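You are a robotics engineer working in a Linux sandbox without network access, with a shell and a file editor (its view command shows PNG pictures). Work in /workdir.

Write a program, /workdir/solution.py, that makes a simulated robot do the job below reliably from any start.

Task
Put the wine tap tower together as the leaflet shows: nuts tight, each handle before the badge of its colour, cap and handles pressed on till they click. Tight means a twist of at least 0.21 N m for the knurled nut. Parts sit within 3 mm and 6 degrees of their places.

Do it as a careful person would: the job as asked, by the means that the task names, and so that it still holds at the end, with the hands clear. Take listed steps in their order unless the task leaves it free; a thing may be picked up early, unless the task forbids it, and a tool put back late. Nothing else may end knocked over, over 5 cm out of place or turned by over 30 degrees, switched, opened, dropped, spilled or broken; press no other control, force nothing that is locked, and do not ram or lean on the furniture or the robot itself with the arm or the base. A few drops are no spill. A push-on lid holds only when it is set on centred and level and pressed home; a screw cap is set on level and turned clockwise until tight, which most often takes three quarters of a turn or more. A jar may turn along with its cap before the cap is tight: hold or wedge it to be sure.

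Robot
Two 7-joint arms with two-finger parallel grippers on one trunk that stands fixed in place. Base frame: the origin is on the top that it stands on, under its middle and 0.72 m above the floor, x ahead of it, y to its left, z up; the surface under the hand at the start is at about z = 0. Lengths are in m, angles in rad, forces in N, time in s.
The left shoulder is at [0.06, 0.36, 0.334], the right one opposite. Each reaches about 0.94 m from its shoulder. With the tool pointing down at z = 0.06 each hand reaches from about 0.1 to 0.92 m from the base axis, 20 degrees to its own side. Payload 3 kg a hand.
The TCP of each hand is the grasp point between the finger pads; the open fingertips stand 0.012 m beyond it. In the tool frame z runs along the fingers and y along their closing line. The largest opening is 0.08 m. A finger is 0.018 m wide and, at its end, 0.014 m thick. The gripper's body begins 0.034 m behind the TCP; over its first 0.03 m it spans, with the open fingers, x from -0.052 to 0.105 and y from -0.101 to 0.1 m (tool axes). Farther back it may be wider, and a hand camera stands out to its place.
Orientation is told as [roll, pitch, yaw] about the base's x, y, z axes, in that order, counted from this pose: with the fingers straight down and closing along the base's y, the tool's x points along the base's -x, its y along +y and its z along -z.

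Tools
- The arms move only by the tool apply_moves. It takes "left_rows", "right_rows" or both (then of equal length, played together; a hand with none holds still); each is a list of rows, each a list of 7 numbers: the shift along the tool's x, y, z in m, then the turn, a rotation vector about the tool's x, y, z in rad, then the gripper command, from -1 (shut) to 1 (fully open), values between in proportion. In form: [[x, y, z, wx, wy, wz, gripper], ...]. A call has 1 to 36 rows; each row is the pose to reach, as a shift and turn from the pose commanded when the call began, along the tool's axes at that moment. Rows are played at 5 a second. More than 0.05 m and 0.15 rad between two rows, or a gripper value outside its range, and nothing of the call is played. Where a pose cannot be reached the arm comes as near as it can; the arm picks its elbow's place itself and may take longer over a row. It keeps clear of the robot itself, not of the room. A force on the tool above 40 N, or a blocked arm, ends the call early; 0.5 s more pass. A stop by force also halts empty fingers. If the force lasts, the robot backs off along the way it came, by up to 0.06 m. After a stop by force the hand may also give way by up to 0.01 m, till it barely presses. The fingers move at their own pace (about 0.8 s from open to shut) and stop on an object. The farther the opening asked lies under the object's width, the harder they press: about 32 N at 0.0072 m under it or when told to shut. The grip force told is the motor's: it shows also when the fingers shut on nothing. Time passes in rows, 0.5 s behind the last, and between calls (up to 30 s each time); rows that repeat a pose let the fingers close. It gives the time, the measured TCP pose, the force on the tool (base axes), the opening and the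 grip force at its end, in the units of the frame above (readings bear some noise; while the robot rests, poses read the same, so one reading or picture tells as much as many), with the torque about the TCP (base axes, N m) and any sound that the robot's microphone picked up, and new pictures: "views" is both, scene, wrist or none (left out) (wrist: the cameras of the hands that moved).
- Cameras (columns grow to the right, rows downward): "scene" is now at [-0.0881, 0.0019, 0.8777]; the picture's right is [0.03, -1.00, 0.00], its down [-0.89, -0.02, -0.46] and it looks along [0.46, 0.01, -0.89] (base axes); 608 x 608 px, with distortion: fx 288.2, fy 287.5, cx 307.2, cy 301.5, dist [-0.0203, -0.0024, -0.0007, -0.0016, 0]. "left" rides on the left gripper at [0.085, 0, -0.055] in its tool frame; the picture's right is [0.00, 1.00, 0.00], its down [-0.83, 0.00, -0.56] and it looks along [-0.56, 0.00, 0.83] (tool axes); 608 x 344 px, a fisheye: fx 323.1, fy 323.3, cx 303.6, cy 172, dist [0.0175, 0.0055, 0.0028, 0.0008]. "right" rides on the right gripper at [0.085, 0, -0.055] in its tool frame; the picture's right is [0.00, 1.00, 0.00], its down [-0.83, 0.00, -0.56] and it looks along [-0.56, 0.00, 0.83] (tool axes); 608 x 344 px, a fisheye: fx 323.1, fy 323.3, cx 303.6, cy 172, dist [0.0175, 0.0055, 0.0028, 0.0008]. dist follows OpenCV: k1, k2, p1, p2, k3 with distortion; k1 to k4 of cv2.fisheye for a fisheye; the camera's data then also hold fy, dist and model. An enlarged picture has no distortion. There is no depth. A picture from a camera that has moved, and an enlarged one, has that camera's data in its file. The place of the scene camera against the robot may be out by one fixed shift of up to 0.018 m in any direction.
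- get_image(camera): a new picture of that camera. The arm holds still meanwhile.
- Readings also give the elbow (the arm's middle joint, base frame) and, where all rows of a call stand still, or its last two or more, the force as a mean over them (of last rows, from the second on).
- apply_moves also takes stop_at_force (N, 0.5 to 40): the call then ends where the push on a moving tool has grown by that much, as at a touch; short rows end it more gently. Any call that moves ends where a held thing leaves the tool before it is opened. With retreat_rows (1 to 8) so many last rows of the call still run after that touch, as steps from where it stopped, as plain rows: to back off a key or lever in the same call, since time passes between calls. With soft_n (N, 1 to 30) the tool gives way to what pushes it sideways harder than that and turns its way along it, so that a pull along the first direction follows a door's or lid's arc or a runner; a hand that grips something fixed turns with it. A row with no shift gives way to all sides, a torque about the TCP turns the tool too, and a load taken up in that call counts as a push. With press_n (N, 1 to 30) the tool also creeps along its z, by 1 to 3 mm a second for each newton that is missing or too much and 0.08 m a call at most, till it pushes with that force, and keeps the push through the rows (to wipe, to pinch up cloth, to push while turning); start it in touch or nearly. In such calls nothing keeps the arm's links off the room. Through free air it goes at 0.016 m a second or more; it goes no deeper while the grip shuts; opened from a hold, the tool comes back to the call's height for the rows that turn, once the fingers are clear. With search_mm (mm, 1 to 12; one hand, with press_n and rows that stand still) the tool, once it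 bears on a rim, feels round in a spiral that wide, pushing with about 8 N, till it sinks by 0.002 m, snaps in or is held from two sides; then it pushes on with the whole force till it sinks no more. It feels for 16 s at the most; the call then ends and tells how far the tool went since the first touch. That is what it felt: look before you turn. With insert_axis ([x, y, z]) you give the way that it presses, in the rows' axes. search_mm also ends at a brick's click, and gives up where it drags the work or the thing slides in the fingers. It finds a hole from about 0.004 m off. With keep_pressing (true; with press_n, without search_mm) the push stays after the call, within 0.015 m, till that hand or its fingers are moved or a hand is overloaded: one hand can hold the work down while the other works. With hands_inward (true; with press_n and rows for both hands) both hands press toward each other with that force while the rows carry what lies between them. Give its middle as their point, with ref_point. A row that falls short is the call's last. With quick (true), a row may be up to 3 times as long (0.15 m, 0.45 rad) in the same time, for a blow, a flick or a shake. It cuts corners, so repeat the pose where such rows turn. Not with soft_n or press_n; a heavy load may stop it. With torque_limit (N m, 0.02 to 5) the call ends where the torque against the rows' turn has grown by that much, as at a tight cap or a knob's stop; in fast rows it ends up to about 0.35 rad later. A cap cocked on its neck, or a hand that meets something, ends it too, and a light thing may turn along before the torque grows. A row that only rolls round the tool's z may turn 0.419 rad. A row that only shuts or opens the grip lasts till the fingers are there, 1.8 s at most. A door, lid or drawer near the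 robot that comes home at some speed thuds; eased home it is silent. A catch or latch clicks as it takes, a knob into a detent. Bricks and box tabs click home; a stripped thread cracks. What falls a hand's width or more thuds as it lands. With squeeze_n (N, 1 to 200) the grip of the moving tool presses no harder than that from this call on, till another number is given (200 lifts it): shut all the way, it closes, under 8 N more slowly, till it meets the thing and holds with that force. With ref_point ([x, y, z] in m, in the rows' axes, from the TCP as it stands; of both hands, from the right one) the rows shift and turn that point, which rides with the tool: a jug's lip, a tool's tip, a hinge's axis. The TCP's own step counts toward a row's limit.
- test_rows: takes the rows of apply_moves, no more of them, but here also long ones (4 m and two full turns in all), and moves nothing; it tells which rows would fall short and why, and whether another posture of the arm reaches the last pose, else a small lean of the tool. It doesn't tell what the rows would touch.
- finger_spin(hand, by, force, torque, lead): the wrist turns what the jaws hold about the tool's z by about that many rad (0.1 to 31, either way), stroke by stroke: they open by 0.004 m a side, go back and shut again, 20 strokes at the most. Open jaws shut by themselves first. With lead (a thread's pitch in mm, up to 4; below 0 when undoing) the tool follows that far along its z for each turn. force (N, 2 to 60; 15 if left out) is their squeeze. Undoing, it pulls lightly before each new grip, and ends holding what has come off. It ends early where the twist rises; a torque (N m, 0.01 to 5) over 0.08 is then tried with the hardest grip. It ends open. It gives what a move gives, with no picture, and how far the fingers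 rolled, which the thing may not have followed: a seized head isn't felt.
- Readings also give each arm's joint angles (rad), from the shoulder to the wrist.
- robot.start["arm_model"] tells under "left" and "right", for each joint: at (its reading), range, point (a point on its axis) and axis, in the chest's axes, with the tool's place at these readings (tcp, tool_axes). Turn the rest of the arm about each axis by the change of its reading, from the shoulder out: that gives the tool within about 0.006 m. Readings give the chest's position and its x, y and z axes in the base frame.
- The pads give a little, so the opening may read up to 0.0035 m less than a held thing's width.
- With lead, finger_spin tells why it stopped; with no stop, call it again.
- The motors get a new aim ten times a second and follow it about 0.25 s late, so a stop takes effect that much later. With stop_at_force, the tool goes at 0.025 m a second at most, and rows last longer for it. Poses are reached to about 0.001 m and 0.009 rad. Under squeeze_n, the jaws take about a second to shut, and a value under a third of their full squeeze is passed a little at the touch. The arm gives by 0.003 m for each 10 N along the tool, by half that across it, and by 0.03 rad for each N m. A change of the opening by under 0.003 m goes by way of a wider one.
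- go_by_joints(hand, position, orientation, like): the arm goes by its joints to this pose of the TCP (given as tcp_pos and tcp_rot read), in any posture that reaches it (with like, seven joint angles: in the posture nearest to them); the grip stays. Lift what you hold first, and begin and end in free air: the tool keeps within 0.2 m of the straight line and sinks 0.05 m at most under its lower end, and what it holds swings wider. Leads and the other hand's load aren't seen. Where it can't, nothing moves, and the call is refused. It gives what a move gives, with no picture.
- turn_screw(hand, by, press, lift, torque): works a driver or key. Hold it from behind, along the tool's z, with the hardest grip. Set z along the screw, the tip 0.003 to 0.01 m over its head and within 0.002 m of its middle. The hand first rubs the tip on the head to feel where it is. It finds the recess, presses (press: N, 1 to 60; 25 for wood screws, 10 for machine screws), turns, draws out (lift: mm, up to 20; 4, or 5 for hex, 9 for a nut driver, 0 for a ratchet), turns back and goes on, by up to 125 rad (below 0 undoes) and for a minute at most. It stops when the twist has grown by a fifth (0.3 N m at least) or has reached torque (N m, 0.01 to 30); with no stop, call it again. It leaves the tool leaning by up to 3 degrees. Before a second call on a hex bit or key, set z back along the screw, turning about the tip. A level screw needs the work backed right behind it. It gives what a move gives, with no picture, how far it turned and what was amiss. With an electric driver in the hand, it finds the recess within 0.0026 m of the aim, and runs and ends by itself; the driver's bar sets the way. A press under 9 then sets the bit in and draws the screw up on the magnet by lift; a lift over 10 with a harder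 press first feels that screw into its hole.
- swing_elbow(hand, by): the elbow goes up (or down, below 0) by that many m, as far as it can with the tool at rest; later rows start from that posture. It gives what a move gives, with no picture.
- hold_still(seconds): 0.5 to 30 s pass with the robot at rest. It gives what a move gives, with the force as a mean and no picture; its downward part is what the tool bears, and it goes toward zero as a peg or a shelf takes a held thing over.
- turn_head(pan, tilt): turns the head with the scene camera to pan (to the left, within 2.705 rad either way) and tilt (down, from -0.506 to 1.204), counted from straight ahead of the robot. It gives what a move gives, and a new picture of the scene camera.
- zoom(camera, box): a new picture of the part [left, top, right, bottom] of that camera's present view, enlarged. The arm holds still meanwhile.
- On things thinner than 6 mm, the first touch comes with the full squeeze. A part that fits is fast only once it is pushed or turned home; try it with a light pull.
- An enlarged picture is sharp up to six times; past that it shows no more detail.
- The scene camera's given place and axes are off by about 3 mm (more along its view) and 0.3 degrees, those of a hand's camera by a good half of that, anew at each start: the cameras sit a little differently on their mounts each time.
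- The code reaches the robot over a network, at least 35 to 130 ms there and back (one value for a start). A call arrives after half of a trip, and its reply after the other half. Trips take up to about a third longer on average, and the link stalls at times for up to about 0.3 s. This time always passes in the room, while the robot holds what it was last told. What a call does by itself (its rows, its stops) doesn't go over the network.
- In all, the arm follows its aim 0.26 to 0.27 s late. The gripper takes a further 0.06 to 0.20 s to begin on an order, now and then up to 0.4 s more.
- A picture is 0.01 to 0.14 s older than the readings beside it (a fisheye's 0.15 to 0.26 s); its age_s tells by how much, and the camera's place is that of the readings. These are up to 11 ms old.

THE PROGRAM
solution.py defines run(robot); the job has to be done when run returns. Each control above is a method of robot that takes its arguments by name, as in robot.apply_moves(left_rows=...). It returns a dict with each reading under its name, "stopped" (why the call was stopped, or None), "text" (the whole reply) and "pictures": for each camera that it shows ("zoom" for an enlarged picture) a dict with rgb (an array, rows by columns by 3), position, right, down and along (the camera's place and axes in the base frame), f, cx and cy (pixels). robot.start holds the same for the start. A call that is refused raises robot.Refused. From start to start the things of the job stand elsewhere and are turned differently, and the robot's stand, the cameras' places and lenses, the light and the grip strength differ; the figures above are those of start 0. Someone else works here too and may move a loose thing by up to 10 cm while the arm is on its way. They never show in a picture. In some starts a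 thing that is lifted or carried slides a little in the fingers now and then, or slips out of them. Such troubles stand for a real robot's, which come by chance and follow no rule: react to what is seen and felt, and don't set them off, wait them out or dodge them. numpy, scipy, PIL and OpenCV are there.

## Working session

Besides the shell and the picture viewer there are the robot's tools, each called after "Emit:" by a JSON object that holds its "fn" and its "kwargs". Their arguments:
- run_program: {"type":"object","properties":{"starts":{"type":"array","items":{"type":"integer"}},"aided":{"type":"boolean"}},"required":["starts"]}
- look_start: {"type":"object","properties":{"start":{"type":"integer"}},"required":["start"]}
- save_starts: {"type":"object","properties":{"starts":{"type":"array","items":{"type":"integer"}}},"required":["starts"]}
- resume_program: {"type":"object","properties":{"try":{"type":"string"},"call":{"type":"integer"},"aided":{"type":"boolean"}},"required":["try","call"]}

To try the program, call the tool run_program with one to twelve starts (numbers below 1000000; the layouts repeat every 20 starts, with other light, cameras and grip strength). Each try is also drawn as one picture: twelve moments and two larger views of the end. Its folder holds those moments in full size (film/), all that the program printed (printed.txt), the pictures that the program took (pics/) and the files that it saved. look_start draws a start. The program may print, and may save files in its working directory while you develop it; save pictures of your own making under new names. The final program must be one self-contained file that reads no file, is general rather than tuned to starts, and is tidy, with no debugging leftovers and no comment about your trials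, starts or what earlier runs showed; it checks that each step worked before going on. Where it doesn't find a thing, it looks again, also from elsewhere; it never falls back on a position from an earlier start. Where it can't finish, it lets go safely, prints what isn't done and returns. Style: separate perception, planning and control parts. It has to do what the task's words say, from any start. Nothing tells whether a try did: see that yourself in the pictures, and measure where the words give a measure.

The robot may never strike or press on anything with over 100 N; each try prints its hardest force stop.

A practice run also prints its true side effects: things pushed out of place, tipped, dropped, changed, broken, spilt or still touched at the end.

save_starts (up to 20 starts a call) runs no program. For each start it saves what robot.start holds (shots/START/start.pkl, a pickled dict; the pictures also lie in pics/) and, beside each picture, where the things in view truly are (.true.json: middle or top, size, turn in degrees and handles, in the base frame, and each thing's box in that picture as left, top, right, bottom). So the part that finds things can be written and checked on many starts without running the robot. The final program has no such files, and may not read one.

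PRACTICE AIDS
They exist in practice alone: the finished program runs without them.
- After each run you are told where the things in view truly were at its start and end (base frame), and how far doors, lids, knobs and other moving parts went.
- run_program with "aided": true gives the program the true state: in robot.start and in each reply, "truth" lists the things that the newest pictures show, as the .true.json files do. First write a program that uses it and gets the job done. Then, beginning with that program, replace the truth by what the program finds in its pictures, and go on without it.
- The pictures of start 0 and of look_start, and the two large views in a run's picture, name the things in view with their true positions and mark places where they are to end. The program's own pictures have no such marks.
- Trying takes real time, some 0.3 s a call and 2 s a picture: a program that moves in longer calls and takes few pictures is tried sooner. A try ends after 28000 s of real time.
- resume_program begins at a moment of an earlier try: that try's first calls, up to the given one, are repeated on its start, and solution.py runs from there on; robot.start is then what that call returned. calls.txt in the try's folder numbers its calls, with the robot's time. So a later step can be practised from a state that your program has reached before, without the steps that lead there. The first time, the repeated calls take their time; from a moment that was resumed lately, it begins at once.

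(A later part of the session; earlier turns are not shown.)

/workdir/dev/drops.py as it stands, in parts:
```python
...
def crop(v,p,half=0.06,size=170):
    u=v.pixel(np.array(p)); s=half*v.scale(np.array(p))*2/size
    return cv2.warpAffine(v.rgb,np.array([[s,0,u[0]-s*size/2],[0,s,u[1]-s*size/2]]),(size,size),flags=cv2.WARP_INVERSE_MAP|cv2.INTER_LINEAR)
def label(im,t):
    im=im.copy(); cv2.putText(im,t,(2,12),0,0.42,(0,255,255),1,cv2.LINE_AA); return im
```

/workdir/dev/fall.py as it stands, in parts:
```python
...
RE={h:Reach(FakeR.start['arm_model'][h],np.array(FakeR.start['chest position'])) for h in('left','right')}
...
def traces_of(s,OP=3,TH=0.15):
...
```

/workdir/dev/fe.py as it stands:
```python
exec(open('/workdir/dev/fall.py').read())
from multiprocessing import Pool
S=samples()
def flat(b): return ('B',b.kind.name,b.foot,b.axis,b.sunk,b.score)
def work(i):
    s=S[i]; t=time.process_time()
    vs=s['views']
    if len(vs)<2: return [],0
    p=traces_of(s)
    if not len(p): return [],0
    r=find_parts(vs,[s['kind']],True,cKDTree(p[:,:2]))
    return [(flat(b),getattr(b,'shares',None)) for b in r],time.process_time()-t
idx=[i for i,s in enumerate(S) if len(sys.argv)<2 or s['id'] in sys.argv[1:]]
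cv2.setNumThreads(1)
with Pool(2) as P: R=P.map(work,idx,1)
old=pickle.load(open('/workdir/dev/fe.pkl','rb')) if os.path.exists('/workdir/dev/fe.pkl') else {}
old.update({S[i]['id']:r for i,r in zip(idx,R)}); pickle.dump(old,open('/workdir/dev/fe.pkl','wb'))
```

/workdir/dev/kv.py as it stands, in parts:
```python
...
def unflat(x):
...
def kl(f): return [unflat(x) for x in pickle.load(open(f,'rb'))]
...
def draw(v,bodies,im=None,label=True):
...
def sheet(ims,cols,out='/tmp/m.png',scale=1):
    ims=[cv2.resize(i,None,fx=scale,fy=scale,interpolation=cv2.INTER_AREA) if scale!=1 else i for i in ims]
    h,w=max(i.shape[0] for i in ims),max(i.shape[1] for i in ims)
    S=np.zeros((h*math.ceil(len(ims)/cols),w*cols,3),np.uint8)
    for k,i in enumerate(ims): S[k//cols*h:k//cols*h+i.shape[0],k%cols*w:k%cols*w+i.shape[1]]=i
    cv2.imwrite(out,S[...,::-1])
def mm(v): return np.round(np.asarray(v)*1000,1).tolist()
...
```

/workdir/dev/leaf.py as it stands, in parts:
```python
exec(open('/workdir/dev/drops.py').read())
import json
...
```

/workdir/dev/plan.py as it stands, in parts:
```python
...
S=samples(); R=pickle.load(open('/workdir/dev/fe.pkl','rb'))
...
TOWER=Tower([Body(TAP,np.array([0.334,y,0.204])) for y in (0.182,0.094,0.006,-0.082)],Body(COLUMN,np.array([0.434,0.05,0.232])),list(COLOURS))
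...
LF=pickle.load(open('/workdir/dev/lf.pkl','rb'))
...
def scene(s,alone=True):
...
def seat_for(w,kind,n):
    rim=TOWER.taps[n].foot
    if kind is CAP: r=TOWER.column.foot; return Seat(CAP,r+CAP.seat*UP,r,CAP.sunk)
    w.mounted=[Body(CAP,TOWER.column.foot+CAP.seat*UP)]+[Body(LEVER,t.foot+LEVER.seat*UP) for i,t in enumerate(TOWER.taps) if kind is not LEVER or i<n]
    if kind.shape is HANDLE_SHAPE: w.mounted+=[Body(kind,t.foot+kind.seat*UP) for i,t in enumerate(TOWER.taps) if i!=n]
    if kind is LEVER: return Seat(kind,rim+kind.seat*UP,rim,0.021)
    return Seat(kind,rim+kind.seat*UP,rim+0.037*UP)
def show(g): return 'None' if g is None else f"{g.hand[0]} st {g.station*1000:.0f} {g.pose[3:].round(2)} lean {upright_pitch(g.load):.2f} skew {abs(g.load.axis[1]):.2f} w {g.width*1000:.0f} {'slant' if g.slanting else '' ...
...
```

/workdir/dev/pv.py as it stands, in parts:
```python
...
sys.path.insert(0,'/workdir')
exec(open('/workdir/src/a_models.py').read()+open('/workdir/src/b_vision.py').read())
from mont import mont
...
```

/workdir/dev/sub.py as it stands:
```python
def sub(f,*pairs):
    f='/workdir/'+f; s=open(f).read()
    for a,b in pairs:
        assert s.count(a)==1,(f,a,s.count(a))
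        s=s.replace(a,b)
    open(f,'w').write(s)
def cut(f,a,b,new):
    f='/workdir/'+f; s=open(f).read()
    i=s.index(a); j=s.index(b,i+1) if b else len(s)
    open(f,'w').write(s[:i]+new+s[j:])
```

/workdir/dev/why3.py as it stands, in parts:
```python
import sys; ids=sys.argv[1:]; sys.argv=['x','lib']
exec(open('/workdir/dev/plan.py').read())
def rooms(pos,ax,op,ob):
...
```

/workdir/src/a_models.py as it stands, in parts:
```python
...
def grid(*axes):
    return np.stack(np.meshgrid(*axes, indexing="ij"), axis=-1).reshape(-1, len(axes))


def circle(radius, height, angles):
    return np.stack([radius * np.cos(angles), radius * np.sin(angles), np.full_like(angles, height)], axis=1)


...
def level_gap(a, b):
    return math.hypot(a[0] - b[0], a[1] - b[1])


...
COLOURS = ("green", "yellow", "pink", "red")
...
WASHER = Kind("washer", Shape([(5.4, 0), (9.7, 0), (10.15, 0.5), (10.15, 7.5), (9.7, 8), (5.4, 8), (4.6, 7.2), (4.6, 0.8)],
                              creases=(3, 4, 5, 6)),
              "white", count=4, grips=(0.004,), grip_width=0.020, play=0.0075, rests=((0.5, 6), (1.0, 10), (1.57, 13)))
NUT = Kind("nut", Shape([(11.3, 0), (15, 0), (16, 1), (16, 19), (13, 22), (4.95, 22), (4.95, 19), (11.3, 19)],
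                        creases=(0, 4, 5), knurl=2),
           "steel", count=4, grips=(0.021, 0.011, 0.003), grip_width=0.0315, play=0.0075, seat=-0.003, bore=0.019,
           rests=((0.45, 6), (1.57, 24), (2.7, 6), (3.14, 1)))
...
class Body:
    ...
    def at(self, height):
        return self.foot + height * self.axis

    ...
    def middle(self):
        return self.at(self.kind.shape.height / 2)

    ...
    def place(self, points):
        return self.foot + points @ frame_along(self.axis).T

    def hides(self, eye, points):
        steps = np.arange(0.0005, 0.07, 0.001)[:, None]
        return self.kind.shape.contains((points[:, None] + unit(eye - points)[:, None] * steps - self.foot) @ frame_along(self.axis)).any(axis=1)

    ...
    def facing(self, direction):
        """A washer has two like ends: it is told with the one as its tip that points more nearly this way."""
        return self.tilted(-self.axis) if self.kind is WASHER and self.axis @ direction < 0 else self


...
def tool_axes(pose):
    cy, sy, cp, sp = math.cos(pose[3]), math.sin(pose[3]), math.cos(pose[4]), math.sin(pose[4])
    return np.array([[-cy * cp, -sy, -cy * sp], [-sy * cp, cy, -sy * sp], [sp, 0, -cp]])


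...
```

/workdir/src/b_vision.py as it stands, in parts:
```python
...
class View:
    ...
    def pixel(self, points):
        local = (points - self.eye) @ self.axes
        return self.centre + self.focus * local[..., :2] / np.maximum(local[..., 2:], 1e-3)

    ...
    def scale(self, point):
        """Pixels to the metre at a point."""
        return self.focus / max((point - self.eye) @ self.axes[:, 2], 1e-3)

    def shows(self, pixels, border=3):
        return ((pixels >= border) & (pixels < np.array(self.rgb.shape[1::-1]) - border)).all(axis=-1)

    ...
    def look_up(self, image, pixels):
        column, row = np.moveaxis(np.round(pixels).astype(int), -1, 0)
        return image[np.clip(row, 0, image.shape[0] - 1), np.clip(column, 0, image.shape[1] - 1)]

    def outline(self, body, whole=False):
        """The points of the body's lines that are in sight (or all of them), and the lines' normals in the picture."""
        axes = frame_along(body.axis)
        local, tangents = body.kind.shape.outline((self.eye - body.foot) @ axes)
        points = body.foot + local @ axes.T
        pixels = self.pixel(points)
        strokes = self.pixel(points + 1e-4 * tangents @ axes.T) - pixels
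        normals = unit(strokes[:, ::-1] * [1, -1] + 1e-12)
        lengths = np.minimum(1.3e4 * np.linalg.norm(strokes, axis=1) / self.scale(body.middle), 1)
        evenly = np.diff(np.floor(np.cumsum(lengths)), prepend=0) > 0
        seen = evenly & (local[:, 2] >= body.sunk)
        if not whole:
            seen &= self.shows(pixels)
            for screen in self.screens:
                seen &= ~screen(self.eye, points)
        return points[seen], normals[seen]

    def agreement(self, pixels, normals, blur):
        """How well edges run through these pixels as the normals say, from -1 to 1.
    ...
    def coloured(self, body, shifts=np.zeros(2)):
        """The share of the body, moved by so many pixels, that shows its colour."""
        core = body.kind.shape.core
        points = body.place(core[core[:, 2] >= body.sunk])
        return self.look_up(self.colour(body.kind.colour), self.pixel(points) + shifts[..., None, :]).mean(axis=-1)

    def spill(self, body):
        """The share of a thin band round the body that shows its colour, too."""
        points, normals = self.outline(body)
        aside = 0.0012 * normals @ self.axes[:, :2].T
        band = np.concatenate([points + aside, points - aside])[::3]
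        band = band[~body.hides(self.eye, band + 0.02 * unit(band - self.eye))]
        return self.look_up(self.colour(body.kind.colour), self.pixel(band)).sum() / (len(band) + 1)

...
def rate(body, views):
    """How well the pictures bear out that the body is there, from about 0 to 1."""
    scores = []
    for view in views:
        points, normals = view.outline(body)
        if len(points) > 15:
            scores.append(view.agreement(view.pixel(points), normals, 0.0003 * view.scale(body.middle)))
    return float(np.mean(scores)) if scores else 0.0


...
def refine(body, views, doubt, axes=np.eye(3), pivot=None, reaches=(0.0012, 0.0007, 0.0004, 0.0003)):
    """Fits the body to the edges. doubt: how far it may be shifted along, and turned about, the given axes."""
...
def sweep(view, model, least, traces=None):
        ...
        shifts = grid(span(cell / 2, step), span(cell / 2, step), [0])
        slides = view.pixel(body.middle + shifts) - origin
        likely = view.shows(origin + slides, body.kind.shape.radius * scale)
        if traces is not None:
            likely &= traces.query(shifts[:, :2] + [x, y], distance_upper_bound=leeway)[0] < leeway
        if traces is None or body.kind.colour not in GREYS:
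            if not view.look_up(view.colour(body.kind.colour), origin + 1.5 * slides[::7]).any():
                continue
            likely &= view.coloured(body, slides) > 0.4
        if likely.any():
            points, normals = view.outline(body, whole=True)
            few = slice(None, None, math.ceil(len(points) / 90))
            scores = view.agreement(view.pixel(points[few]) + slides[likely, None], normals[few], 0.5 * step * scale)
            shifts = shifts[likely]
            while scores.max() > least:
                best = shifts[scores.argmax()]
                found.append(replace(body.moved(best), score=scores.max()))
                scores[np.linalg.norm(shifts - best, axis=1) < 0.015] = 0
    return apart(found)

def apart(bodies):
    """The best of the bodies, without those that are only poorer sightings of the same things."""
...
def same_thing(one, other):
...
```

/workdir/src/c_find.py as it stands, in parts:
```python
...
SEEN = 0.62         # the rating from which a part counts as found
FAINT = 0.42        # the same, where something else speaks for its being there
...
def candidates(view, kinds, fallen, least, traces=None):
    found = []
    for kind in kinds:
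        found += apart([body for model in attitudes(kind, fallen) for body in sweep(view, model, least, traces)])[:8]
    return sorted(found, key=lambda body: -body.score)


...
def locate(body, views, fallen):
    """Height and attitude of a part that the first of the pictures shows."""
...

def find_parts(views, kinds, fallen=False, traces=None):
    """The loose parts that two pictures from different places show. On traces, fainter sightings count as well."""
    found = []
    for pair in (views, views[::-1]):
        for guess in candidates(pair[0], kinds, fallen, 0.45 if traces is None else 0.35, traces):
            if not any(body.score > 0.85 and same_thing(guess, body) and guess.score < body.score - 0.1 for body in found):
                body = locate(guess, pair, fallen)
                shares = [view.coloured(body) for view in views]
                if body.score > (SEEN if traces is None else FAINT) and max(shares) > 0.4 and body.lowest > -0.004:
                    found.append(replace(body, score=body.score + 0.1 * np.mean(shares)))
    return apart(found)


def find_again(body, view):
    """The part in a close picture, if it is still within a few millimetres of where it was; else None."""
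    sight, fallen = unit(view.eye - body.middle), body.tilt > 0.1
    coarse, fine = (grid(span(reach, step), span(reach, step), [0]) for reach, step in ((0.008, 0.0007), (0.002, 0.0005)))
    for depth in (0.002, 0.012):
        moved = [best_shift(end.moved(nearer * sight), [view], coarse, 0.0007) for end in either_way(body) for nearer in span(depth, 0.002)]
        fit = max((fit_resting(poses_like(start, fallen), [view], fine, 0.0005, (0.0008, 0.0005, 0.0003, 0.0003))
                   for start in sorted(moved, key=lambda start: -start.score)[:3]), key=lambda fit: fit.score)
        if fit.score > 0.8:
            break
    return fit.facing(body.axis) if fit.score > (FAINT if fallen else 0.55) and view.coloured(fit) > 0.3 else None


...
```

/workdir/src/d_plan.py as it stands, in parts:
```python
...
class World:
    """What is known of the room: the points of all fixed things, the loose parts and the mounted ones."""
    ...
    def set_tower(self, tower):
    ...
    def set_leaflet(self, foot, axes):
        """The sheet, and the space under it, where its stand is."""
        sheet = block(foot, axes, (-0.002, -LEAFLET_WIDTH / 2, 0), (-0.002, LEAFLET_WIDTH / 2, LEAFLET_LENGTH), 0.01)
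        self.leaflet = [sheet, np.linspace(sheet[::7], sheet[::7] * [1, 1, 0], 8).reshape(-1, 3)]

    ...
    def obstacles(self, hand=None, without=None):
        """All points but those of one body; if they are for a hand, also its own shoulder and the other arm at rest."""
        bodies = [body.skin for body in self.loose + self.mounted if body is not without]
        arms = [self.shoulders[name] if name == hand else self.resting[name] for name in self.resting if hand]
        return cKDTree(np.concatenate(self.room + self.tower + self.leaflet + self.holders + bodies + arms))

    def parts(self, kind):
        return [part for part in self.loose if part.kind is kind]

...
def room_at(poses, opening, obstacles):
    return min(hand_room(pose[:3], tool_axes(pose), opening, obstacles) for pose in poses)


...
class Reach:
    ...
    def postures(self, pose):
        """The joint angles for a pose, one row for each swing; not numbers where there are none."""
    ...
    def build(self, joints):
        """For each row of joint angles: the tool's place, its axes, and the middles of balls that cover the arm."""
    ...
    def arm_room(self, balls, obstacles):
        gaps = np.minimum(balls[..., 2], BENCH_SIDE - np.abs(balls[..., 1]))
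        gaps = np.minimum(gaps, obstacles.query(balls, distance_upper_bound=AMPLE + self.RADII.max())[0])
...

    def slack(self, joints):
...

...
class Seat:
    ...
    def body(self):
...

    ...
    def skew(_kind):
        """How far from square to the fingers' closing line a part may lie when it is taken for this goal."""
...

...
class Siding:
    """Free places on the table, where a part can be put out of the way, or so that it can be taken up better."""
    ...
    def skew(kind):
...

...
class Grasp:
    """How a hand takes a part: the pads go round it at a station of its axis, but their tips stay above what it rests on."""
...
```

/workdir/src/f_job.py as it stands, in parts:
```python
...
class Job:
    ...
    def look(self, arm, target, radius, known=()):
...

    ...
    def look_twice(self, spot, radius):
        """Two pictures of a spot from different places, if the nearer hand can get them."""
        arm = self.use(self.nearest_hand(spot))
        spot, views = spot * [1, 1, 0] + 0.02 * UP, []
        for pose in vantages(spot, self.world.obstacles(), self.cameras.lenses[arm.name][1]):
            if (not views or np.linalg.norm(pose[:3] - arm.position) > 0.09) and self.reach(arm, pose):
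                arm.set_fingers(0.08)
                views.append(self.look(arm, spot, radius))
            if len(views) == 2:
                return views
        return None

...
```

View /tmp/m.png

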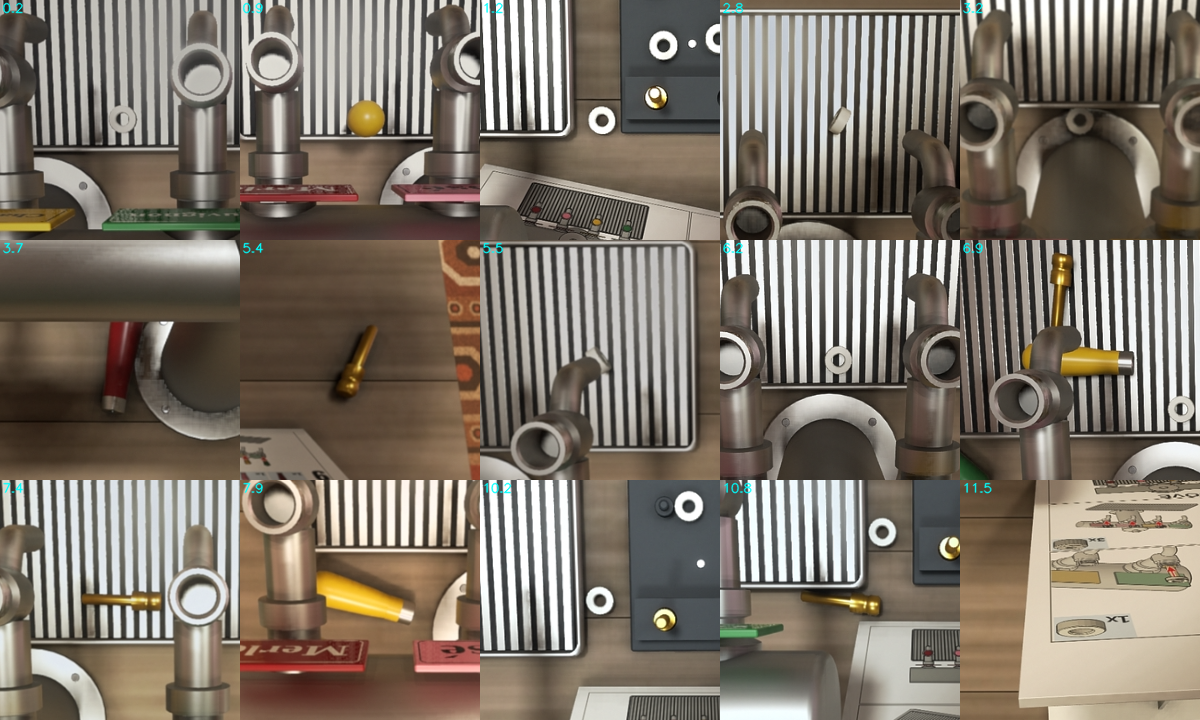

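```bash
cd /workdir; export OMP_NUM_THREADS=1 OPENBLAS_NUM_THREADS=1; cat > /tmp/p2.py <<'E'
import sys; ids=sys.argv[1:]; sys.argv=['x','lib']
exec(open('/workdir/dev/plan.py').read())
ids=ids or '0.9 3.7 6.9 7.9 7.4 10.8 0.2 1.2 2.8 3.2 5.5 6.2 10.2'.split()
def one(i):
    s=S[i]; w,p=scene(s); k=p.kind; seat_for(w,k,COLOURS.index(k.colour) if k.colour in COLOURS else 3)
    w.loose=[p]
    ob=w.obstacles(without=p); near=cKDTree(ob.data[ob.query_ball_point(p.middle,0.26)]); oh={h:w.obstacles(h,without=p) for h in RE}
    out=[]
    for st,yaw,pitch,cr in grid(k.grips,np.linspace(-math.pi,math.pi,64,endpoint=False),np.arange(-0.7,1.11,0.05),(0,1)):
        if abs(np.cross(p.axis,[math.cos(yaw),math.sin(yaw),0])[2])>Siding.skew(k): continue
        g=Grasp(p,st,yaw,pitch,cr,False)
        if not g.fits: continue
        r=room_at([g.pose],g.opening,near)
        if r<0.0002: continue
        for h,R_ in RE.items():
            q=R_.postures(g.pose); q=q[R_.slack(q)>0.04]
            if len(q):
                a=R_.arm_room(R_.build(q)[2],oh[h]).max(); out.append((round(r*1000,1),round(a*1000,1),h[0],st,round(yaw,2),round(pitch,2),int(cr),round(g.skew,2)))
    return s['id'],len(out),sorted(out,key=lambda o:-min(o[0],o[1]-2))[:3],sum(o[0]>0.8 and o[1]>5 for o in out)
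with Pool(2) as P:
    for r in P.imap(one,[i for i,s in enumerate(S) if s['id'] in ids]): print(r[0],r[1],'ok',r[3],*[tuple(float(x) if not isinstance(x,str) else x for x in o) for o in r[2]],flush=True)
E
time python3 /tmp/p2.py; sed -n 268,280p src/d_plan.py
```

```text
0.2 0 ok 0
0.9 7 ok 0 (3.8, 1.8, 'l', 0.03, -2.95, 1.1, 1.0, 0.0) (1.2, -1.1, 'l', 0.03, -2.85, 1.1, 1.0, 0.0) (3.2, -14.7, 'l', 0.03, -3.04, 1.1, 1.0, 0.0)
1.2 34 ok 8 (1.7, 7.1, 'l', 0.004, 1.96, 0.5, 1.0, 0.0) (1.7, 29.4, 'r', 0.004, 1.96, 0.5, 1.0, 0.0) (1.6, 23.6, 'l', 0.004, 1.96, 0.45, 1.0, 0.0)
2.8 29 ok 9 (3.7, 14.6, 'r', 0.004, -3.14, 0.45, 0.0, 0.87) (3.4, 19.6, 'r', 0.004, 3.04, 0.5, 0.0, 0.92) (3.0, 14.6, 'r', 0.004, -3.14, 0.45, 1.0, 0.87)
3.2 0 ok 0
3.7 32 ok 0 (2.4, -11.1, 'l', 0.065, -0.39, 0.55, 1.0, 0.03) (2.0, -11.1, 'l', 0.065, -0.29, 0.55, 1.0, 0.07) (1.2, -11.4, 'l', 0.065, -0.49, 0.55, 1.0, 0.12)
5.5 34 ok 20 (3.5, 15.4, 'r', 0.004, -3.14, 0.5, 0.0, 0.83) (3.1, 18.4, 'r', 0.004, 2.95, 0.55, 0.0, 0.7) (3.0, 22.6, 'r', 0.004, 2.85, 0.6, 0.0, 0.63)
6.2 5 ok 0 (0.2, -35.4, 'l', 0.004, -3.04, 0.9, 0.0, 0.0) (1.5, -35.9, 'l', 0.004, -3.04, 0.9, 1.0, 0.0) (1.5, -39.7, 'r', 0.004, -3.04, 0.9, 1.0, 0.0)
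6.9 0 ok 0
7.4 52 ok 10 (2.6, 7.6, 'r', 0.048, 1.57, 0.85, 0.0, 0.03) (2.4, 15.0, 'r', 0.048, 1.57, 0.9, 0.0, 0.03) (2.2, 6.5, 'r', 0.048, 1.47, 0.85, 0.0, 0.06)
7.9 0 ok 0
10.2 0 ok 0
10.8 0 ok 0
        room = np.min([self.arm_room(self.build(joints)[2], obstacles) for joints in postures], axis=0)
        strains = (0.4 * np.abs(swings) + 0.15 * np.abs(postures[0, :, 2]) + 3 * np.maximum(0.16 - slack, 0)
                   + 25 * np.maximum(0.025 - room, 0))
        return [Stance(poses[0], postures[0, index], strains[index]) for index in np.argsort(strains) if room[index] > 0.005]

    def stance_like(self, pose, other):
        """The stance for a pose that differs least from the other one, or None."""
        postures = self.postures(pose)
        postures = postures[self.slack(postures) > 0.04]
        return Stance(pose, postures[np.linalg.norm(postures - other.joints, axis=1).argmin()]) if len(postures) else None


class Router:
real	1m45.299s
user	2m35.003s
sys	0m41.509s
```

```bash
cd /workdir; export OMP_NUM_THREADS=1 OPENBLAS_NUM_THREADS=1; cat > /tmp/p3.py <<'E'
import sys; ids=sys.argv[1:]; sys.argv=['x','lib']
exec(open('/workdir/dev/plan.py').read())
ids=ids or '0.9 3.7 6.9 7.9 7.4 10.8 0.2 1.2 2.8 3.2 5.5 6.2 10.2'.split()
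def one(i):
    s=S[i]; w,p=scene(s); k=p.kind; seat_for(w,k,COLOURS.index(k.colour) if k.colour in COLOURS else 3)
    w.loose=[p]
    ob=w.obstacles(without=p); near=cKDTree(ob.data[ob.query_ball_point(p.middle,0.30)]); oh={h:w.obstacles(h,without=p) for h in RE}
    out=[]
    for st,yaw,pitch,side in grid(k.grips,np.linspace(-math.pi,math.pi,32,endpoint=False),np.arange(-0.8,1.21,0.1),(-0.047,-0.025,0,0.025,0.047)):
        top=p.at(st); sk=p.skin; top[2]=sk[np.linalg.norm(sk[:,:2]-top[:2],axis=1)<0.011,2].max()
        pose=np.array([0,0,0,yaw,pitch]); pose[:3]=top-tool_axes(pose)@[-0.009*np.sign(pitch),side,0.012]
        r=room_at([pose],max(0,2*abs(side)-0.014),near)
        if r<0.0002: continue
        for h,R_ in RE.items():
            q=R_.postures(pose); q=q[R_.slack(q)>0.04]
            if len(q):
                a=R_.arm_room(R_.build(q)[2],oh[h]).max(); out.append((round(r*1000,1),round(a*1000,1),h[0],st,round(yaw,2),round(pitch,2),side))
    return s['id'],len(out),sorted(out,key=lambda o:-min(o[0],o[1]-2))[:3],sum(o[0]>2 and o[1]>5 for o in out)
with Pool(2) as P:
    for r in P.imap(one,[i for i,s in enumerate(S) if s['id'] in ids]): print(r[0],r[1],'ok',r[3],*[tuple(float(x) if not isinstance(x,str) else x for x in o) for o in r[2]],flush=True)
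E
time python3 /tmp/p3.py
```

```text
0.2 11 ok 1 (3.3, 20.6, 'r', 0.004, -3.14, 0.9, 0.025) (0.3, 11.0, 'r', 0.004, 2.95, 1.0, 0.025) (0.9, -14.1, 'l', 0.004, -2.75, 1.0, 0.025)
0.9 0 ok 0
1.2 260 ok 110 (8.6, 40.0, 'l', 0.004, -0.2, -0.2, -0.047) (8.6, 32.2, 'l', 0.004, -0.2, -0.1, -0.047) (8.6, 16.4, 'r', 0.004, 2.75, 0.5, 0.047)
2.8 113 ok 18 (8.1, 27.2, 'r', 0.004, -3.14, 0.6, -0.025) (8.0, 27.9, 'r', 0.004, -0.39, -0.7, 0.025) (8.0, 25.1, 'r', 0.004, -0.39, -0.7, 0.047)
3.2 0 ok 0
3.7 121 ok 50 (10.8, 14.9, 'l', 0.065, -1.57, 1.1, -0.047) (10.8, 14.9, 'r', 0.065, -1.18, 1.1, -0.047) (10.8, 29.6, 'r', 0.065, -0.98, 1.1, -0.047)
5.5 124 ok 31 (11.7, 27.6, 'r', 0.004, 1.57, 0.9, -0.047) (11.1, 40.0, 'r', 0.004, 1.18, 0.9, -0.047) (11.1, 16.7, 'r', 0.004, 1.77, 0.9, -0.047)
6.2 7 ok 0 (0.5, -20.0, 'l', 0.004, -2.95, 1.0, 0.0) (0.3, -21.8, 'r', 0.004, 2.95, 1.0, 0.0) (1.4, -33.9, 'r', 0.004, -3.14, 0.9, 0.0)
6.9 345 ok 37 (8.8, 13.1, 'l', 0.065, -3.14, 0.8, -0.047) (8.0, 31.4, 'l', 0.03, -1.57, 1.1, 0.047) (7.6, 33.4, 'l', 0.03, -1.77, 1.1, 0.047)
7.4 66 ok 7 (6.6, 29.4, 'r', 0.048, -3.14, 0.9, 0.0) (6.2, 6.6, 'r', 0.011, -3.14, 1.0, 0.025) (4.4, 21.4, 'r', 0.048, 2.95, 0.9, 0.0)
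7.9 29 ok 15 (6.3, 24.4, 'r', 0.065, -0.79, 1.0, 0.047) (6.0, 20.8, 'r', 0.065, -0.59, 0.9, 0.047) (6.0, 6.2, 'l', 0.065, -0.59, 0.9, 0.047)
10.2 84 ok 26 (5.8, 12.7, 'l', 0.004, 1.57, -0.0, -0.047) (5.8, 12.7, 'r', 0.004, 1.57, -0.0, -0.047) (5.8, 10.4, 'l', 0.004, 1.57, -0.0, -0.025)
10.8 7 ok 0 (1.4, 14.2, 'r', 0.011, 2.75, 0.9, 0.0) (1.1, 6.9, 'r', 0.011, 1.96, 0.5, -0.047) (1.1, 19.8, 'r', 0.011, 2.16, 0.6, -0.047)
real	2m9.811s
user	3m18.536s
sys	0m51.559s
```

```bash
cd /workdir; export OMP_NUM_THREADS=1 OPENBLAS_NUM_THREADS=1; cat > /tmp/u.py <<'E'
import sys; sys.argv=['x','lib']
exec(open('/workdir/dev/plan.py').read())
def spread(v,b):
    t=v.look_up(v.tone.mean(axis=-1),v.pixel(b.place(b.kind.shape.core))); return np.subtract(*np.percentile(t,[85,15]))
for kind in (WASHER,NUT):
    T,F=[],[]
    for s in S:
        if s['kind'] is kind and s['truth']:
            vs=s['views']
            for b,_ in R[s['id']][0]:
                b=unflat(b); ok=np.linalg.norm(b.middle-s['truth']['centre'])<0.008
                if not ok and any(np.linalg.norm(b.middle-t['centre'])<0.008 for t in s['tr']): continue
                (T if ok else F).append(f"{b.score:.2f}/{min(spread(v,b) for v in vs):.1f}/{max(v.coloured(b) for v in vs):.1f}")
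    print(kind.name,'T',*T); print('F',*F)
F=[];T=[]
for f in sorted(glob.glob('/workdir/runs/033_start8/k*surveyF*.pkl')):
    vs,r,*_=kl(f)
    for b in r: (T if b.middle[0]>0.5 and abs(b.middle[1]+.263)<.01 or b.score>0.9 else F).append(f"{b.score:.2f}/{min(spread(v,b) for v in vs):.1f}/{max(v.coloured(b) for v in vs):.1f}")
print('T',*T);print('F',*F)
E
python3 /tmp/u.py
```

```text
washer T 0.62/0.2/1.0 1.00/0.2/1.0 1.08/0.0/1.0 1.07/0.1/1.0 1.07/0.2/1.0 0.91/0.3/1.0 0.61/0.2/1.0 1.08/0.1/1.0 0.84/0.1/1.0 1.09/0.1/1.0 1.03/0.3/1.0 1.06/0.1/1.0 1.05/0.1/1.0 0.97/0.3/1.0 1.07/0.1/1.0 1.08/0.1/1.0
F 0.54/1.3/0.5 0.54/1.2/0.6 0.41/0.4/0.0 0.51/0.2/0.0 0.41/0.1/0.0 0.56/0.1/0.0 0.51/0.4/0.0 0.48/0.4/0.0 0.47/1.1/0.1 0.45/0.3/0.0 0.48/1.3/0.6 0.89/0.2/1.0 0.52/1.1/0.8 0.49/1.0/0.5 0.47/0.2/0.0 0.43/0.2/0.0 0.48/0.2/0.0 0.49/0.4/0.0 0.45/0.1/0.0 0.42/0.6/0.0
nut T 0.94/1.0/1.0 0.67/0.7/1.0 0.97/0.8/1.0 0.62/0.8/0.8 0.91/0.6/1.0 0.94/1.2/0.9 0.89/0.8/1.0 0.90/1.3/0.8 0.85/0.8/0.9 0.92/0.7/1.0 0.76/0.8/0.9 0.79/0.5/1.0 0.88/1.1/0.9 0.96/1.1/0.9 0.93/1.2/1.0 0.95/1.1/0.8
F 0.66/0.3/1.0 0.54/1.0/0.8 0.80/0.9/1.0 0.74/0.7/1.0 0.59/0.9/1.0 0.55/0.0/1.0 0.51/1.0/1.0
T 0.95/0.2/1.0 0.94/0.3/1.0 0.99/0.2/1.0 1.01/0.3/1.0 1.01/0.2/1.0 1.03/0.2/1.0 0.83/0.2/1.0 0.92/1.5/0.8 0.93/0.2/0.6
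F 0.76/0.1/0.9 0.81/0.1/1.0 0.76/1.2/0.5 0.73/1.4/0.6 0.64/1.2/0.6 0.51/1.4/0.5 0.64/1.3/0.7 0.58/1.2/0.6 0.74/1.3/0.6 0.83/0.1/1.0 0.77/1.2/0.8 0.76/1.0/0.8 0.55/0.8/0.5 0.52/1.1/0.4 0.64/0.9/0.6 0.51/1.1/0.7 0.73/1.3/0.6 0.61/1.3/0.6 0.69/1.3/0.5 0.61/1.3/0.4 0.52/1.2/0.5 0.67/1.2/0.5 0.64/0.9/0.5 0.60/1.4/0.7 0.60/0.9/0.4 0.56/1.0/0.5 0.54/1.0/0.5 0.76/1.2/0.7 0.69/1.4/0.7
```

```bash
cd /workdir; export OMP_NUM_THREADS=1 OPENBLAS_NUM_THREADS=1; cat > /tmp/u.py <<'E'
exec(open('/workdir/dev/drops.py').read())
def spread(v,b):
    t=v.look_up(v.tone.mean(axis=-1),v.pixel(b.place(b.kind.shape.core))); return np.subtract(*np.percentile(t,[85,15]))
ims=[]
for f in sorted(glob.glob('/workdir/runs/033_start8/k*surveyF*.pkl')):
    vs,r,*_=kl(f)
    for b in r:
        sp=min(spread(v,b) for v in vs)
        if sp<0.4 and b.score<0.9 and b.middle[0]<0.5 or b.score>0.9 and sp>1:
            print(f[-22:],mm(b.middle),b.tilt,b.score)
            for v in vs:
                v.rgb=draw(v,[b],label=False); ims.append(crop(v,b.middle,0.04,200))
sheet(ims,4)
E
python3 /tmp/u.py
```

```text
t8/k0554_surveyF14.pkl [406.4, -208.3, 19.1] 1.5493891147770702 0.7560689877349012
t8/k0561_surveyF15.pkl [365.1, -9.2, 26.9] 1.547303171131732 0.9154346757985029
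t8/k0561_surveyF15.pkl [391.8, 5.4, 42.5] 1.5183603160856523 0.8082491297327095
t8/k0608_surveyF21.pkl [393.6, 112.7, 16.3] 1.1824857713238561 0.8253799012451425
```

View /tmp/m.png

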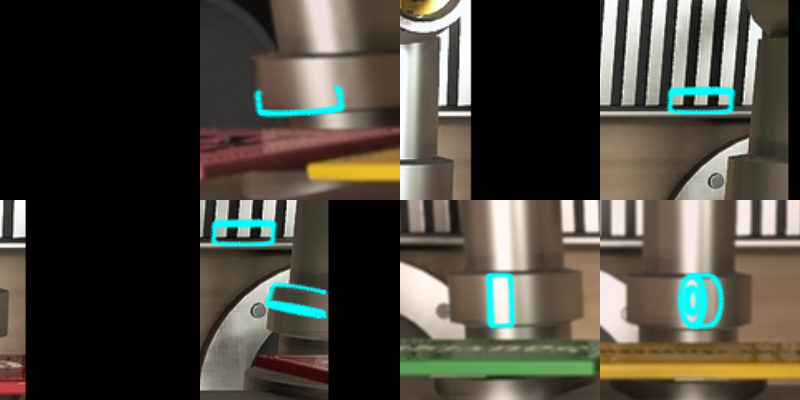

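```bash
cd /workdir; cat dev/sub.py dev/fall.py dev/fr.py; cp -r src src_033
```

```text
def sub(f,*pairs):
    f='/workdir/'+f; s=open(f).read()
    for a,b in pairs:
        assert s.count(a)==1,(f,a,s.count(a))
        s=s.replace(a,b)
    open(f,'w').write(s)
def cut(f,a,b,new):
    f='/workdir/'+f; s=open(f).read()
    i=s.index(a); j=s.index(b,i+1) if b else len(s)
    open(f,'w').write(s[:i]+new+s[j:])
__name__='x'
exec(open('/workdir/dev/leaf.py').read())
__name__='__main__'
import os
def shifts_all():
    if not os.path.exists('/workdir/dev/hs.pkl'): pickle.dump({n:head_shift(n) for n in (0,1,2,3,4,5,6,7,9,10,11,12)},open('/workdir/dev/hs.pkl','wb'))
    return pickle.load(open('/workdir/dev/hs.pkl','rb'))
HS=shifts_all()
class FakeR:
    start=pickle.load(open('/workdir/shots/0/start.pkl','rb'))
RE={h:Reach(FakeR.start['arm_model'][h],np.array(FakeR.start['chest position'])) for h in('left','right')}
RESTING=cKDTree(np.concatenate([r.skin_at_rest() for r in RE.values()]))
def traces_of(s,OP=3,TH=0.15):
    out=[]
    for a,b in zip(s['prev'],s['heads']):
        half=lambda v:View(dict(rgb=cv2.resize(v.rgb,None,fx=.5,fy=.5,interpolation=cv2.INTER_AREA),f=v.focus/2,cx=v.centre[0]/2-.25,cy=v.centre[1]/2-.25,position=v.eye+HS[int(s['id'].split('.')[0])],right=v.axes[:,0],down=v.axes[:,1],along=v.axes[:,2]),np.zeros(6),[])
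        a,b=half(a),half(b)
        old,new=(cv2.GaussianBlur(v.tone,(0,0),1.3) for v in (a,b)); k=np.ones((3,3),np.uint8)
        ch=np.maximum(new-cv2.dilate(old,k),cv2.erode(old,k)-new).max(-1)
        out.append(b.on_level(np.argwhere(cv2.morphologyEx(ch,cv2.MORPH_OPEN,np.ones((OP,OP),np.uint8))>TH)[:,::-1],0.015))
    return np.concatenate(out) if out else np.zeros((0,3))
exec(open('/workdir/dev/fall.py').read())
S=samples(); R=pickle.load(open('/workdir/dev/fe.pkl','rb'))
def match(b,things):
    for t in things:
        if all(w in t['name'] for w in b.kind.name.split()) and np.linalg.norm(b.middle-t['centre'])<0.006: return t
def tilt_err(b,t):
    e=math.degrees(b.tilt)-t['tilt']
    return min(e,math.degrees(b.tilt)-(180-t['tilt']),key=abs) if b.kind is WASHER else e
good=[];false=[];T=[]
for s in S:
    if s['id'] not in R or len(sys.argv)>1 and s['id'] not in sys.argv[1:]: continue
    r,cpu=R[s['id']]; T.append(cpu); bs=[unflat(b) for b,_ in r]; things=s['now']+s['tr']; t=s['truth']
    for b,(_,sh) in zip(bs,r):
        m=match(b,things)
        if m is None and b.kind is not CAP: false.append((round(float(b.score),2),s['id'],b.kind.name[:6],round(math.degrees(b.tilt)),np.round(b.middle,2).tolist(),sh and np.round(sh,1).tolist()))
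        if b.kind is CAP and (s['kind'] is CAP or b.score>0.6): print('  cap',s['id'],mm(b.middle),round(math.degrees(b.tilt)),round(b.score,2),sh and np.round(sh,1))
    if t and 0<t['centre'][2]<0.1:
        mine=[(b,sh) for b,(_,sh) in zip(bs,r) if match(b,[t])]
        if not mine: print('MISS',s['id'],s['kind'].name,t['centre'],t['tilt'],[(b.kind.name[:6],mm(b.middle-t['centre']),round(math.degrees(b.tilt)),round(b.score,2)) for b in bs if level_gap(b.middle,t['centre'])<0.03]); continue
        b,sh=mine[0]; e=b.middle-t['centre']; good.append((*e,tilt_err(b,t),b.score))
        if b.score<0.72 or abs(tilt_err(b,t))>8 or np.linalg.norm(e)>0.0035: print('weak',s['id'],s['kind'].name,t['tilt'],mm(e),round(tilt_err(b,t)),round(b.score,2),sh and np.round(sh,1))
g=np.array(good); print(len(g),'mean',g.mean(0),'sd',g.std(0),'cpu',np.mean(T),max(T))
print(len(false),'false'); [print('  ',f) for f in sorted(false,reverse=True)[:14]]
```

```bash
cd /workdir; export OMP_NUM_THREADS=1 OPENBLAS_NUM_THREADS=1; python3 - <<'E'
exec(open('dev/sub.py').read())
sub('src/b_vision.py',
('''    def outline(self, body, whole=False):''','''    def screen_off(self, points):
        """From now on, what lies behind the surface that these points cover counts as hidden."""
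        depth = np.full(self.rgb.shape[:2], np.inf, np.float32)
        distances = np.linalg.norm(points - self.eye, axis=1)
        pixels = self.pixel(points)
        for index in np.argsort(-distances):
            if self.shows(pixels[index], -50):
                cv2.circle(depth, pixels[index].round().astype(int).tolist(), int(0.0045 * self.focus / distances[index]), distances[index], -1)
        depth = cv2.dilate(depth, np.ones((int(0.009 * self.focus / np.median(distances)) | 1,) * 2, np.uint8))
        self.screens.append(lambda eye, others: self.look_up(depth, self.pixel(others)) < np.linalg.norm(others - eye, axis=1) - 0.015)

    def sees(self, points):
        seen = self.shows(self.pixel(points))
        for screen in self.screens:
            seen &= ~screen(self.eye, points)
        return seen

    def outline(self, body, whole=False):'''),
('''        seen = evenly & (local[:, 2] >= body.sunk)
        if not whole:
            seen &= self.shows(pixels)
            for screen in self.screens:
                seen &= ~screen(self.eye, points)
        return points[seen], normals[seen]
''','''        seen = evenly & (local[:, 2] >= body.sunk) & (whole or self.sees(points))
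        return points[seen], normals[seen]

    def in_sight(self, body):
        """The share of the body's lines that nothing hides."""
        return self.sees(self.outline(body, whole=True)[0]).mean()
'''),
('''    def spill(self, body):''','''    def mottle(self, body):
        """How much the brightness differs within the body."""
        points = body.place(body.kind.shape.core)
        tones = self.look_up(self.tone, self.pixel(points[self.sees(points)])).mean(axis=-1)
        return np.subtract(*np.percentile(tones, [85, 15])) if len(tones) > 15 else math.inf

    def spill(self, body):'''),
('''    scores = []
    for view in views:
        points, normals = view.outline(body)
        if len(points) > 15:
            scores.append(view.agreement(view.pixel(points), normals, 0.0003 * view.scale(body.middle)))
    return float(np.mean(scores)) if scores else 0.0
''','''    total, count = 0.0, 0
    for view in views:
        points, normals = view.outline(body)
        if len(points) > 15:
            total += len(points) * view.agreement(view.pixel(points), normals, 0.0003 * view.scale(body.middle))
            count += len(points)
    return float(total / max(count, 1))
'''),
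('''            likely &= view.coloured(body, slides) > 0.4
        if likely.any():
''','''            likely &= view.coloured(body, slides) > 0.4
        likely &= view.sees(body.foot + shifts) | view.sees(body.tip + shifts)
        if likely.any():
'''))
cut('src/c_find.py','def find_parts(','def find_again(','''def credible(body, views):
    """The body, rated also by its colour, by how much of it is in sight and, as a washer is plain, by that."""
    shares = [view.coloured(body) for view in views]
    if max(shares) < 0.4 or body.lowest < -0.004:
        return replace(body, score=0.0)
    mottled = body.kind is WASHER and min(view.mottle(body) for view in views) > 0.7
    sight = min(1.0, 0.4 + 0.6 * sum(view.in_sight(body) for view in views))
    return replace(body, score=sight * body.score + 0.1 * np.mean(shares) - 0.35 * mottled)


def find_parts(views, kinds, fallen=False, traces=None):
    """The loose parts that two pictures from different places show. On traces, fainter sightings count as well."""
    found = []
    for pair in (views, views[::-1]):
        for guess in candidates(pair[0], kinds, fallen, 0.45 if traces is None else 0.35, traces):
            if not any(body.score > 0.85 and same_thing(guess, body) and guess.score < body.score - 0.1 for body in found):
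                found.append(credible(locate(guess, pair, fallen), views))
    return apart([body for body in found if body.score > 0.08 + (SEEN if traces is None else FAINT)])


''')
sub('src/c_find.py',
('''    return fit.facing(body.axis) if fit.score > (FAINT if fallen else 0.55) and view.coloured(fit) > 0.3 else None
''','''    least = 0.7 if view.coloured(fit) < 0.3 else FAINT if fallen else 0.55
    return fit.facing(body.axis) if fit.score > least else None
'''))
sub('src/d_plan.py',
('''    def parts(self, kind):''','''    def screens(self):
        """The points of all that may hide something on the table."""
        points = np.concatenate(self.tower + self.leaflet[:1] + [body.skin for body in self.mounted])
        return points[points[:, 2] > 0.03]

    def parts(self, kind):'''))
sub('src/f_job.py',
('''                views.append(self.look(arm, spot, radius))
''','''                views.append(self.look(arm, spot, radius))
                views[-1].screen_off(self.world.screens())
'''))
sub('dev/fe.py',("exec(open('/workdir/dev/fall.py').read())","ids=sys.argv[1:] if (sys:=__import__('sys')) else 0; sys.argv=['x','lib']; exec(open('/workdir/dev/plan.py').read()); sys.argv=['x']+ids"),
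("    p=traces_of(s)\n","    w=World(RE,np.array([-0.088,0,0.878])); w.set_tower(TOWER); w.set_leaflet(*LF[int(s['id'].split('.')[0])]); [v.screen_off(w.screens()) for v in vs]\n    p=traces_of(s)\n"))
E
cp dev/fe.pkl dev/fe_old.pkl; python3 dev/fr.py > /tmp/fr_old.txt; time python3 dev/fe.py; python3 dev/fr.py > /tmp/fr_new.txt; grep -v cap /tmp/fr_old.txt | cut -c1-150 | grep -E "MISS|mean|false"; echo; grep -v cap /tmp/fr_new.txt | cut -c1-150
```

```text
MISS 3.2 washer [0.382, 0.044, 0.009] 173 []
MISS 3.5 washer [0.264, 0.303, 0.018] 55 [('washer', [17.9, -11.0, -5.3], 0, np.float64(1.04)), ('washer', [-0.4, 2.0, -8.5], 76, np.float64(0.89))]
MISS 3.6 nut [0.302, -0.192, 0.024] 90 [('nut', [-5.1, -28.0, 0.0], 87, np.float64(0.54))]
MISS 3.9 yellow handle [0.614, -0.03, 0.011] 87 []
MISS 4.3 nut [0.259, -0.057, 0.023] 180 [('nut', [0.5, 1.6, -10.9], 0, np.float64(0.8)), ('nut', [-27.7, 5.3, 1.6], 90, np.float64(0.74)), ('nut', [28
MISS 5.5 washer [0.301, 0.158, 0.022] 90 [('washer', [20.9, -1.7, -13.4], 76, np.float64(0.52))]
MISS 6.9 yellow handle [0.313, -0.019, 0.024] 86 []
MISS 7.4 lever [0.338, 0.125, 0.02] 90 []
MISS 10.3 nut [0.303, -0.277, 0.023] 90 [('nut', [-4.4, 9.7, -4.0], 90, np.float64(0.51))]
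MISS 11.3 nut [0.188, -0.216, 0.011] 0 []
MISS 11.5 washer [0.542, 0.255, 0.007] 180 []
MISS 12.3 nut [0.13, -0.227, 0.011] 0 []
74 mean [ 0.     -0.     -0.0002  0.564   0.8425] sd [0.0008 0.0011 0.0012 3.1258 0.1415] cpu 6.900839362324074 18.14283761899999
29 false

weak 0.2 washer 180 [-0.6, 1.7, 0.9] 0 0.62 None
weak 0.9 yellow handle 0 [-0.9, 1.3, -2.0] 0 0.7 None
weak 1.3 nut 90 [0.1, -1.4, -3.3] -5 0.67 None
weak 2.8 washer 90 [1.1, 0.8, -0.2] -9 0.6 None
weak 3.1 lever 90 [-1.8, -0.5, -0.4] 0 0.62 None
MISS 3.2 washer [0.382, 0.044, 0.009] 173 []
MISS 3.5 washer [0.264, 0.303, 0.018] 55 [('washer', [17.9, -11.0, -5.3], 0, np.float64(1.04)), ('washer', [-0.4, 2.0, -8.5], 76, np.float64(0.91))]
weak 3.6 nut 90 [0.1, 2.2, -5.3] -1 0.73 None
weak 3.8 nut 180 [-0.5, 0.1, -3.0] -180 0.91 None
MISS 3.9 yellow handle [0.614, -0.03, 0.011] 87 []
MISS 4.3 nut [0.259, -0.057, 0.023] 180 [('nut', [0.5, 1.6, -10.9], 0, np.float64(0.8))]
weak 5.1 lever 90 [0.5, -0.5, -0.2] -1 0.69 None
MISS 5.5 washer [0.301, 0.158, 0.022] 90 [('washer', [2.2, -6.8, 0.8], 87, np.float64(0.54))]
weak 6.3 nut 0 [1.2, -2.6, -2.9] 10 0.9 None
weak 6.4 lever 95 [-0.6, -0.5, -1.8] 0 0.69 None
MISS 6.9 yellow handle [0.313, -0.019, 0.024] 86 []
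weak 7.1 lever 90 [0.1, 1.8, 0.7] -1 0.68 None
MISS 7.4 lever [0.338, 0.125, 0.02] 90 []
weak 7.9 yellow handle 86 [-1.4, 0.4, 0.3] 3 0.67 None
weak 10.3 nut 90 [1.6, 0.9, 1.5] 9 0.61 None
weak 10.7 green handle 86 [-0.8, 0.6, 0.3] 2 0.68 None
weak 10.8 lever 90 [0.4, 0.6, 0.8] -1 0.71 None
MISS 11.5 washer [0.542, 0.255, 0.007] 180 []
weak 11.6 nut 0 [1.7, -2.4, -2.1] 9 0.96 None
weak 11.7 green handle 87 [0.8, -1.7, -1.2] 3 0.71 None
MISS 12.3 nut [0.13, -0.227, 0.011] 0 []
weak 12.9 yellow handle 92 [-0.5, 1.2, -0.9] 2 0.68 None
77 mean [-0.      0.0001 -0.0002 -2.0055  0.8431] sd [ 0.0007  0.001   0.0013 20.5693  0.135 ] cpu 8.33971173525926 21.886318431
7 false
   (0.91, '3.5', 'washer', 76, [0.26, 0.31, 0.01], None)
   (0.8, '4.3', 'nut', 0, [0.26, -0.06, 0.01], None)
   (0.69, '3.6', 'nut', 92, [0.3, -0.23, 0.01], None)
   (0.61, '9.4', 'lever', 0, [0.34, 0.43, 0.06], None)
   (0.58, '4.3', 'nut', 79, [0.23, -0.06, 0.02], None)
   (0.54, '5.5', 'washer', 87, [0.3, 0.15, 0.02], None)
   (0.53, '10.4', 'lever', 34, [0.45, 0.14, 0.06], None)
real	7m41.714s
user	14m48.321s
sys	0m15.647s
```

```bash
cd /workdir; export OMP_NUM_THREADS=1 OPENBLAS_NUM_THREADS=1; cat > /tmp/d1.py <<'E'
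import sys; ids=sys.argv[1:]; sys.argv=['x','lib']
exec(open('/workdir/dev/plan.py').read())
ims=[]
for s in S:
    if s['id'] in ids:
        w,p=scene(s); vs=s['views']; tr=traces_of(s); [v.screen_off(w.screens()) for v in vs]
        f=refine(p,vs,[0.002]*3+[0.1]*3)
        print(s['id'],len(vs),'trace',mm(cKDTree(tr[:,:2]).query(p.middle[:2])[0]),'rate',[round(rate(f,[v]),2) for v in vs],'col',[round(v.coloured(f),2) for v in vs],'sight',[round(v.in_sight(f),2) for v in vs],'cred',round(credible(f,vs).score,2),mm(f.middle-p.middle),
              [[(round(c.score,2),mm(c.middle-p.middle)) for c in candidates(v,[p.kind],True,0.35,cKDTree(tr[:,:2])) if level_gap(c.middle,p.middle)<0.03][:2] for v in vs])
        for v in vs:
            v.rgb=draw(v,[f],label=False); ims.append(label(crop(v,p.middle,0.05,240),s['id']))
sheet(ims,4)
E
python3 /tmp/d1.py 3.5 3.8 3.9 4.3 5.5 6.9 7.4 12.3 | sed 's/np.float64//g'
```

```text
3.5 2 trace 4.5 rate [0.41, 0.4] col [(1.0), (0.82)] sight [(1.0), (1.0)] cred 0.5 [-0.6, -0.7, -1.7] [[((0.88), [17.3, -11.3, -6.0]), ((0.74), [-0.7, -0.3, -6.0])], [((0.97), [18.1, -11.2, -6.0]), ((0.66), [-0.9, 0.6, 0.0])]]
3.8 2 trace 0.8 rate [0.76, 0.87] col [(0.85), (1.0)] sight [(1.0), (1.0)] cred 0.9 [0.0, 0.7, 0.6] [[((0.85), [1.4, 1.7, 5.4])], [((0.92), [-1.2, 0.9, 0.0])]]
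3.9 2 trace 299.9 rate [-0.17, -0.13] col [(0.23), (0.15)] sight [(1.0), (1.0)] cred 0.0 [0.4, 1.3, -0.1] [[], []]
4.3 2 trace 0.9 rate [0.49, 0.5] col [(1.0), (1.0)] sight [(1.0), (1.0)] cred 0.59 [0.3, 0.1, 0.1] [[((0.67), [1.0, -1.1, -4.0]), ((0.48), [-28.5, 2.4, 0.9])], [((0.65), [-0.7, 0.3, -4.0])]]
5.5 2 trace 0.6 rate [-0.0, 0.25] col [(0.82), (0.92)] sight [(0.3), (1.0)] cred 0.28 [0.3, 0.3, -0.7] [[((0.41), [-11.0, 2.7, -4.0]), ((0.4), [21.0, 4.7, -4.0])], [((0.51), [18.7, 0.6, -4.0]), ((0.48), [2.7, -7.4, -4.0])]]
6.9 2 trace 0.2 rate [0.28, 0.18] col [(0.38), (0.52)] sight [(0.45), (0.74)] cred 0.27 [0.1, 0.3, -1.1] [[((0.36), [-1.1, 8.2, 24.0])], [((0.43), [0.3, 10.1, -4.8])]]
7.4 2 trace 0.4 rate [0.24, 0.06] col [(0.55), (0.38)] sight [(0.95), (0.67)] cred 0.21 [-0.2, 1.0, 0.5] [[((0.35), [2.4, 0.5, -4.8])], [((0.38), [1.9, 3.3, -4.8])]]
12.3 2 trace 0.6 rate [0.86, 0.73] col [(0.87), (1.0)] sight [(1.0), (1.0)] cred 0.89 [-0.8, 0.1, -0.5] [[((0.83), [-0.9, 1.9, 8.0])], [((0.78), [1.8, -2.6, 8.0])]]
```

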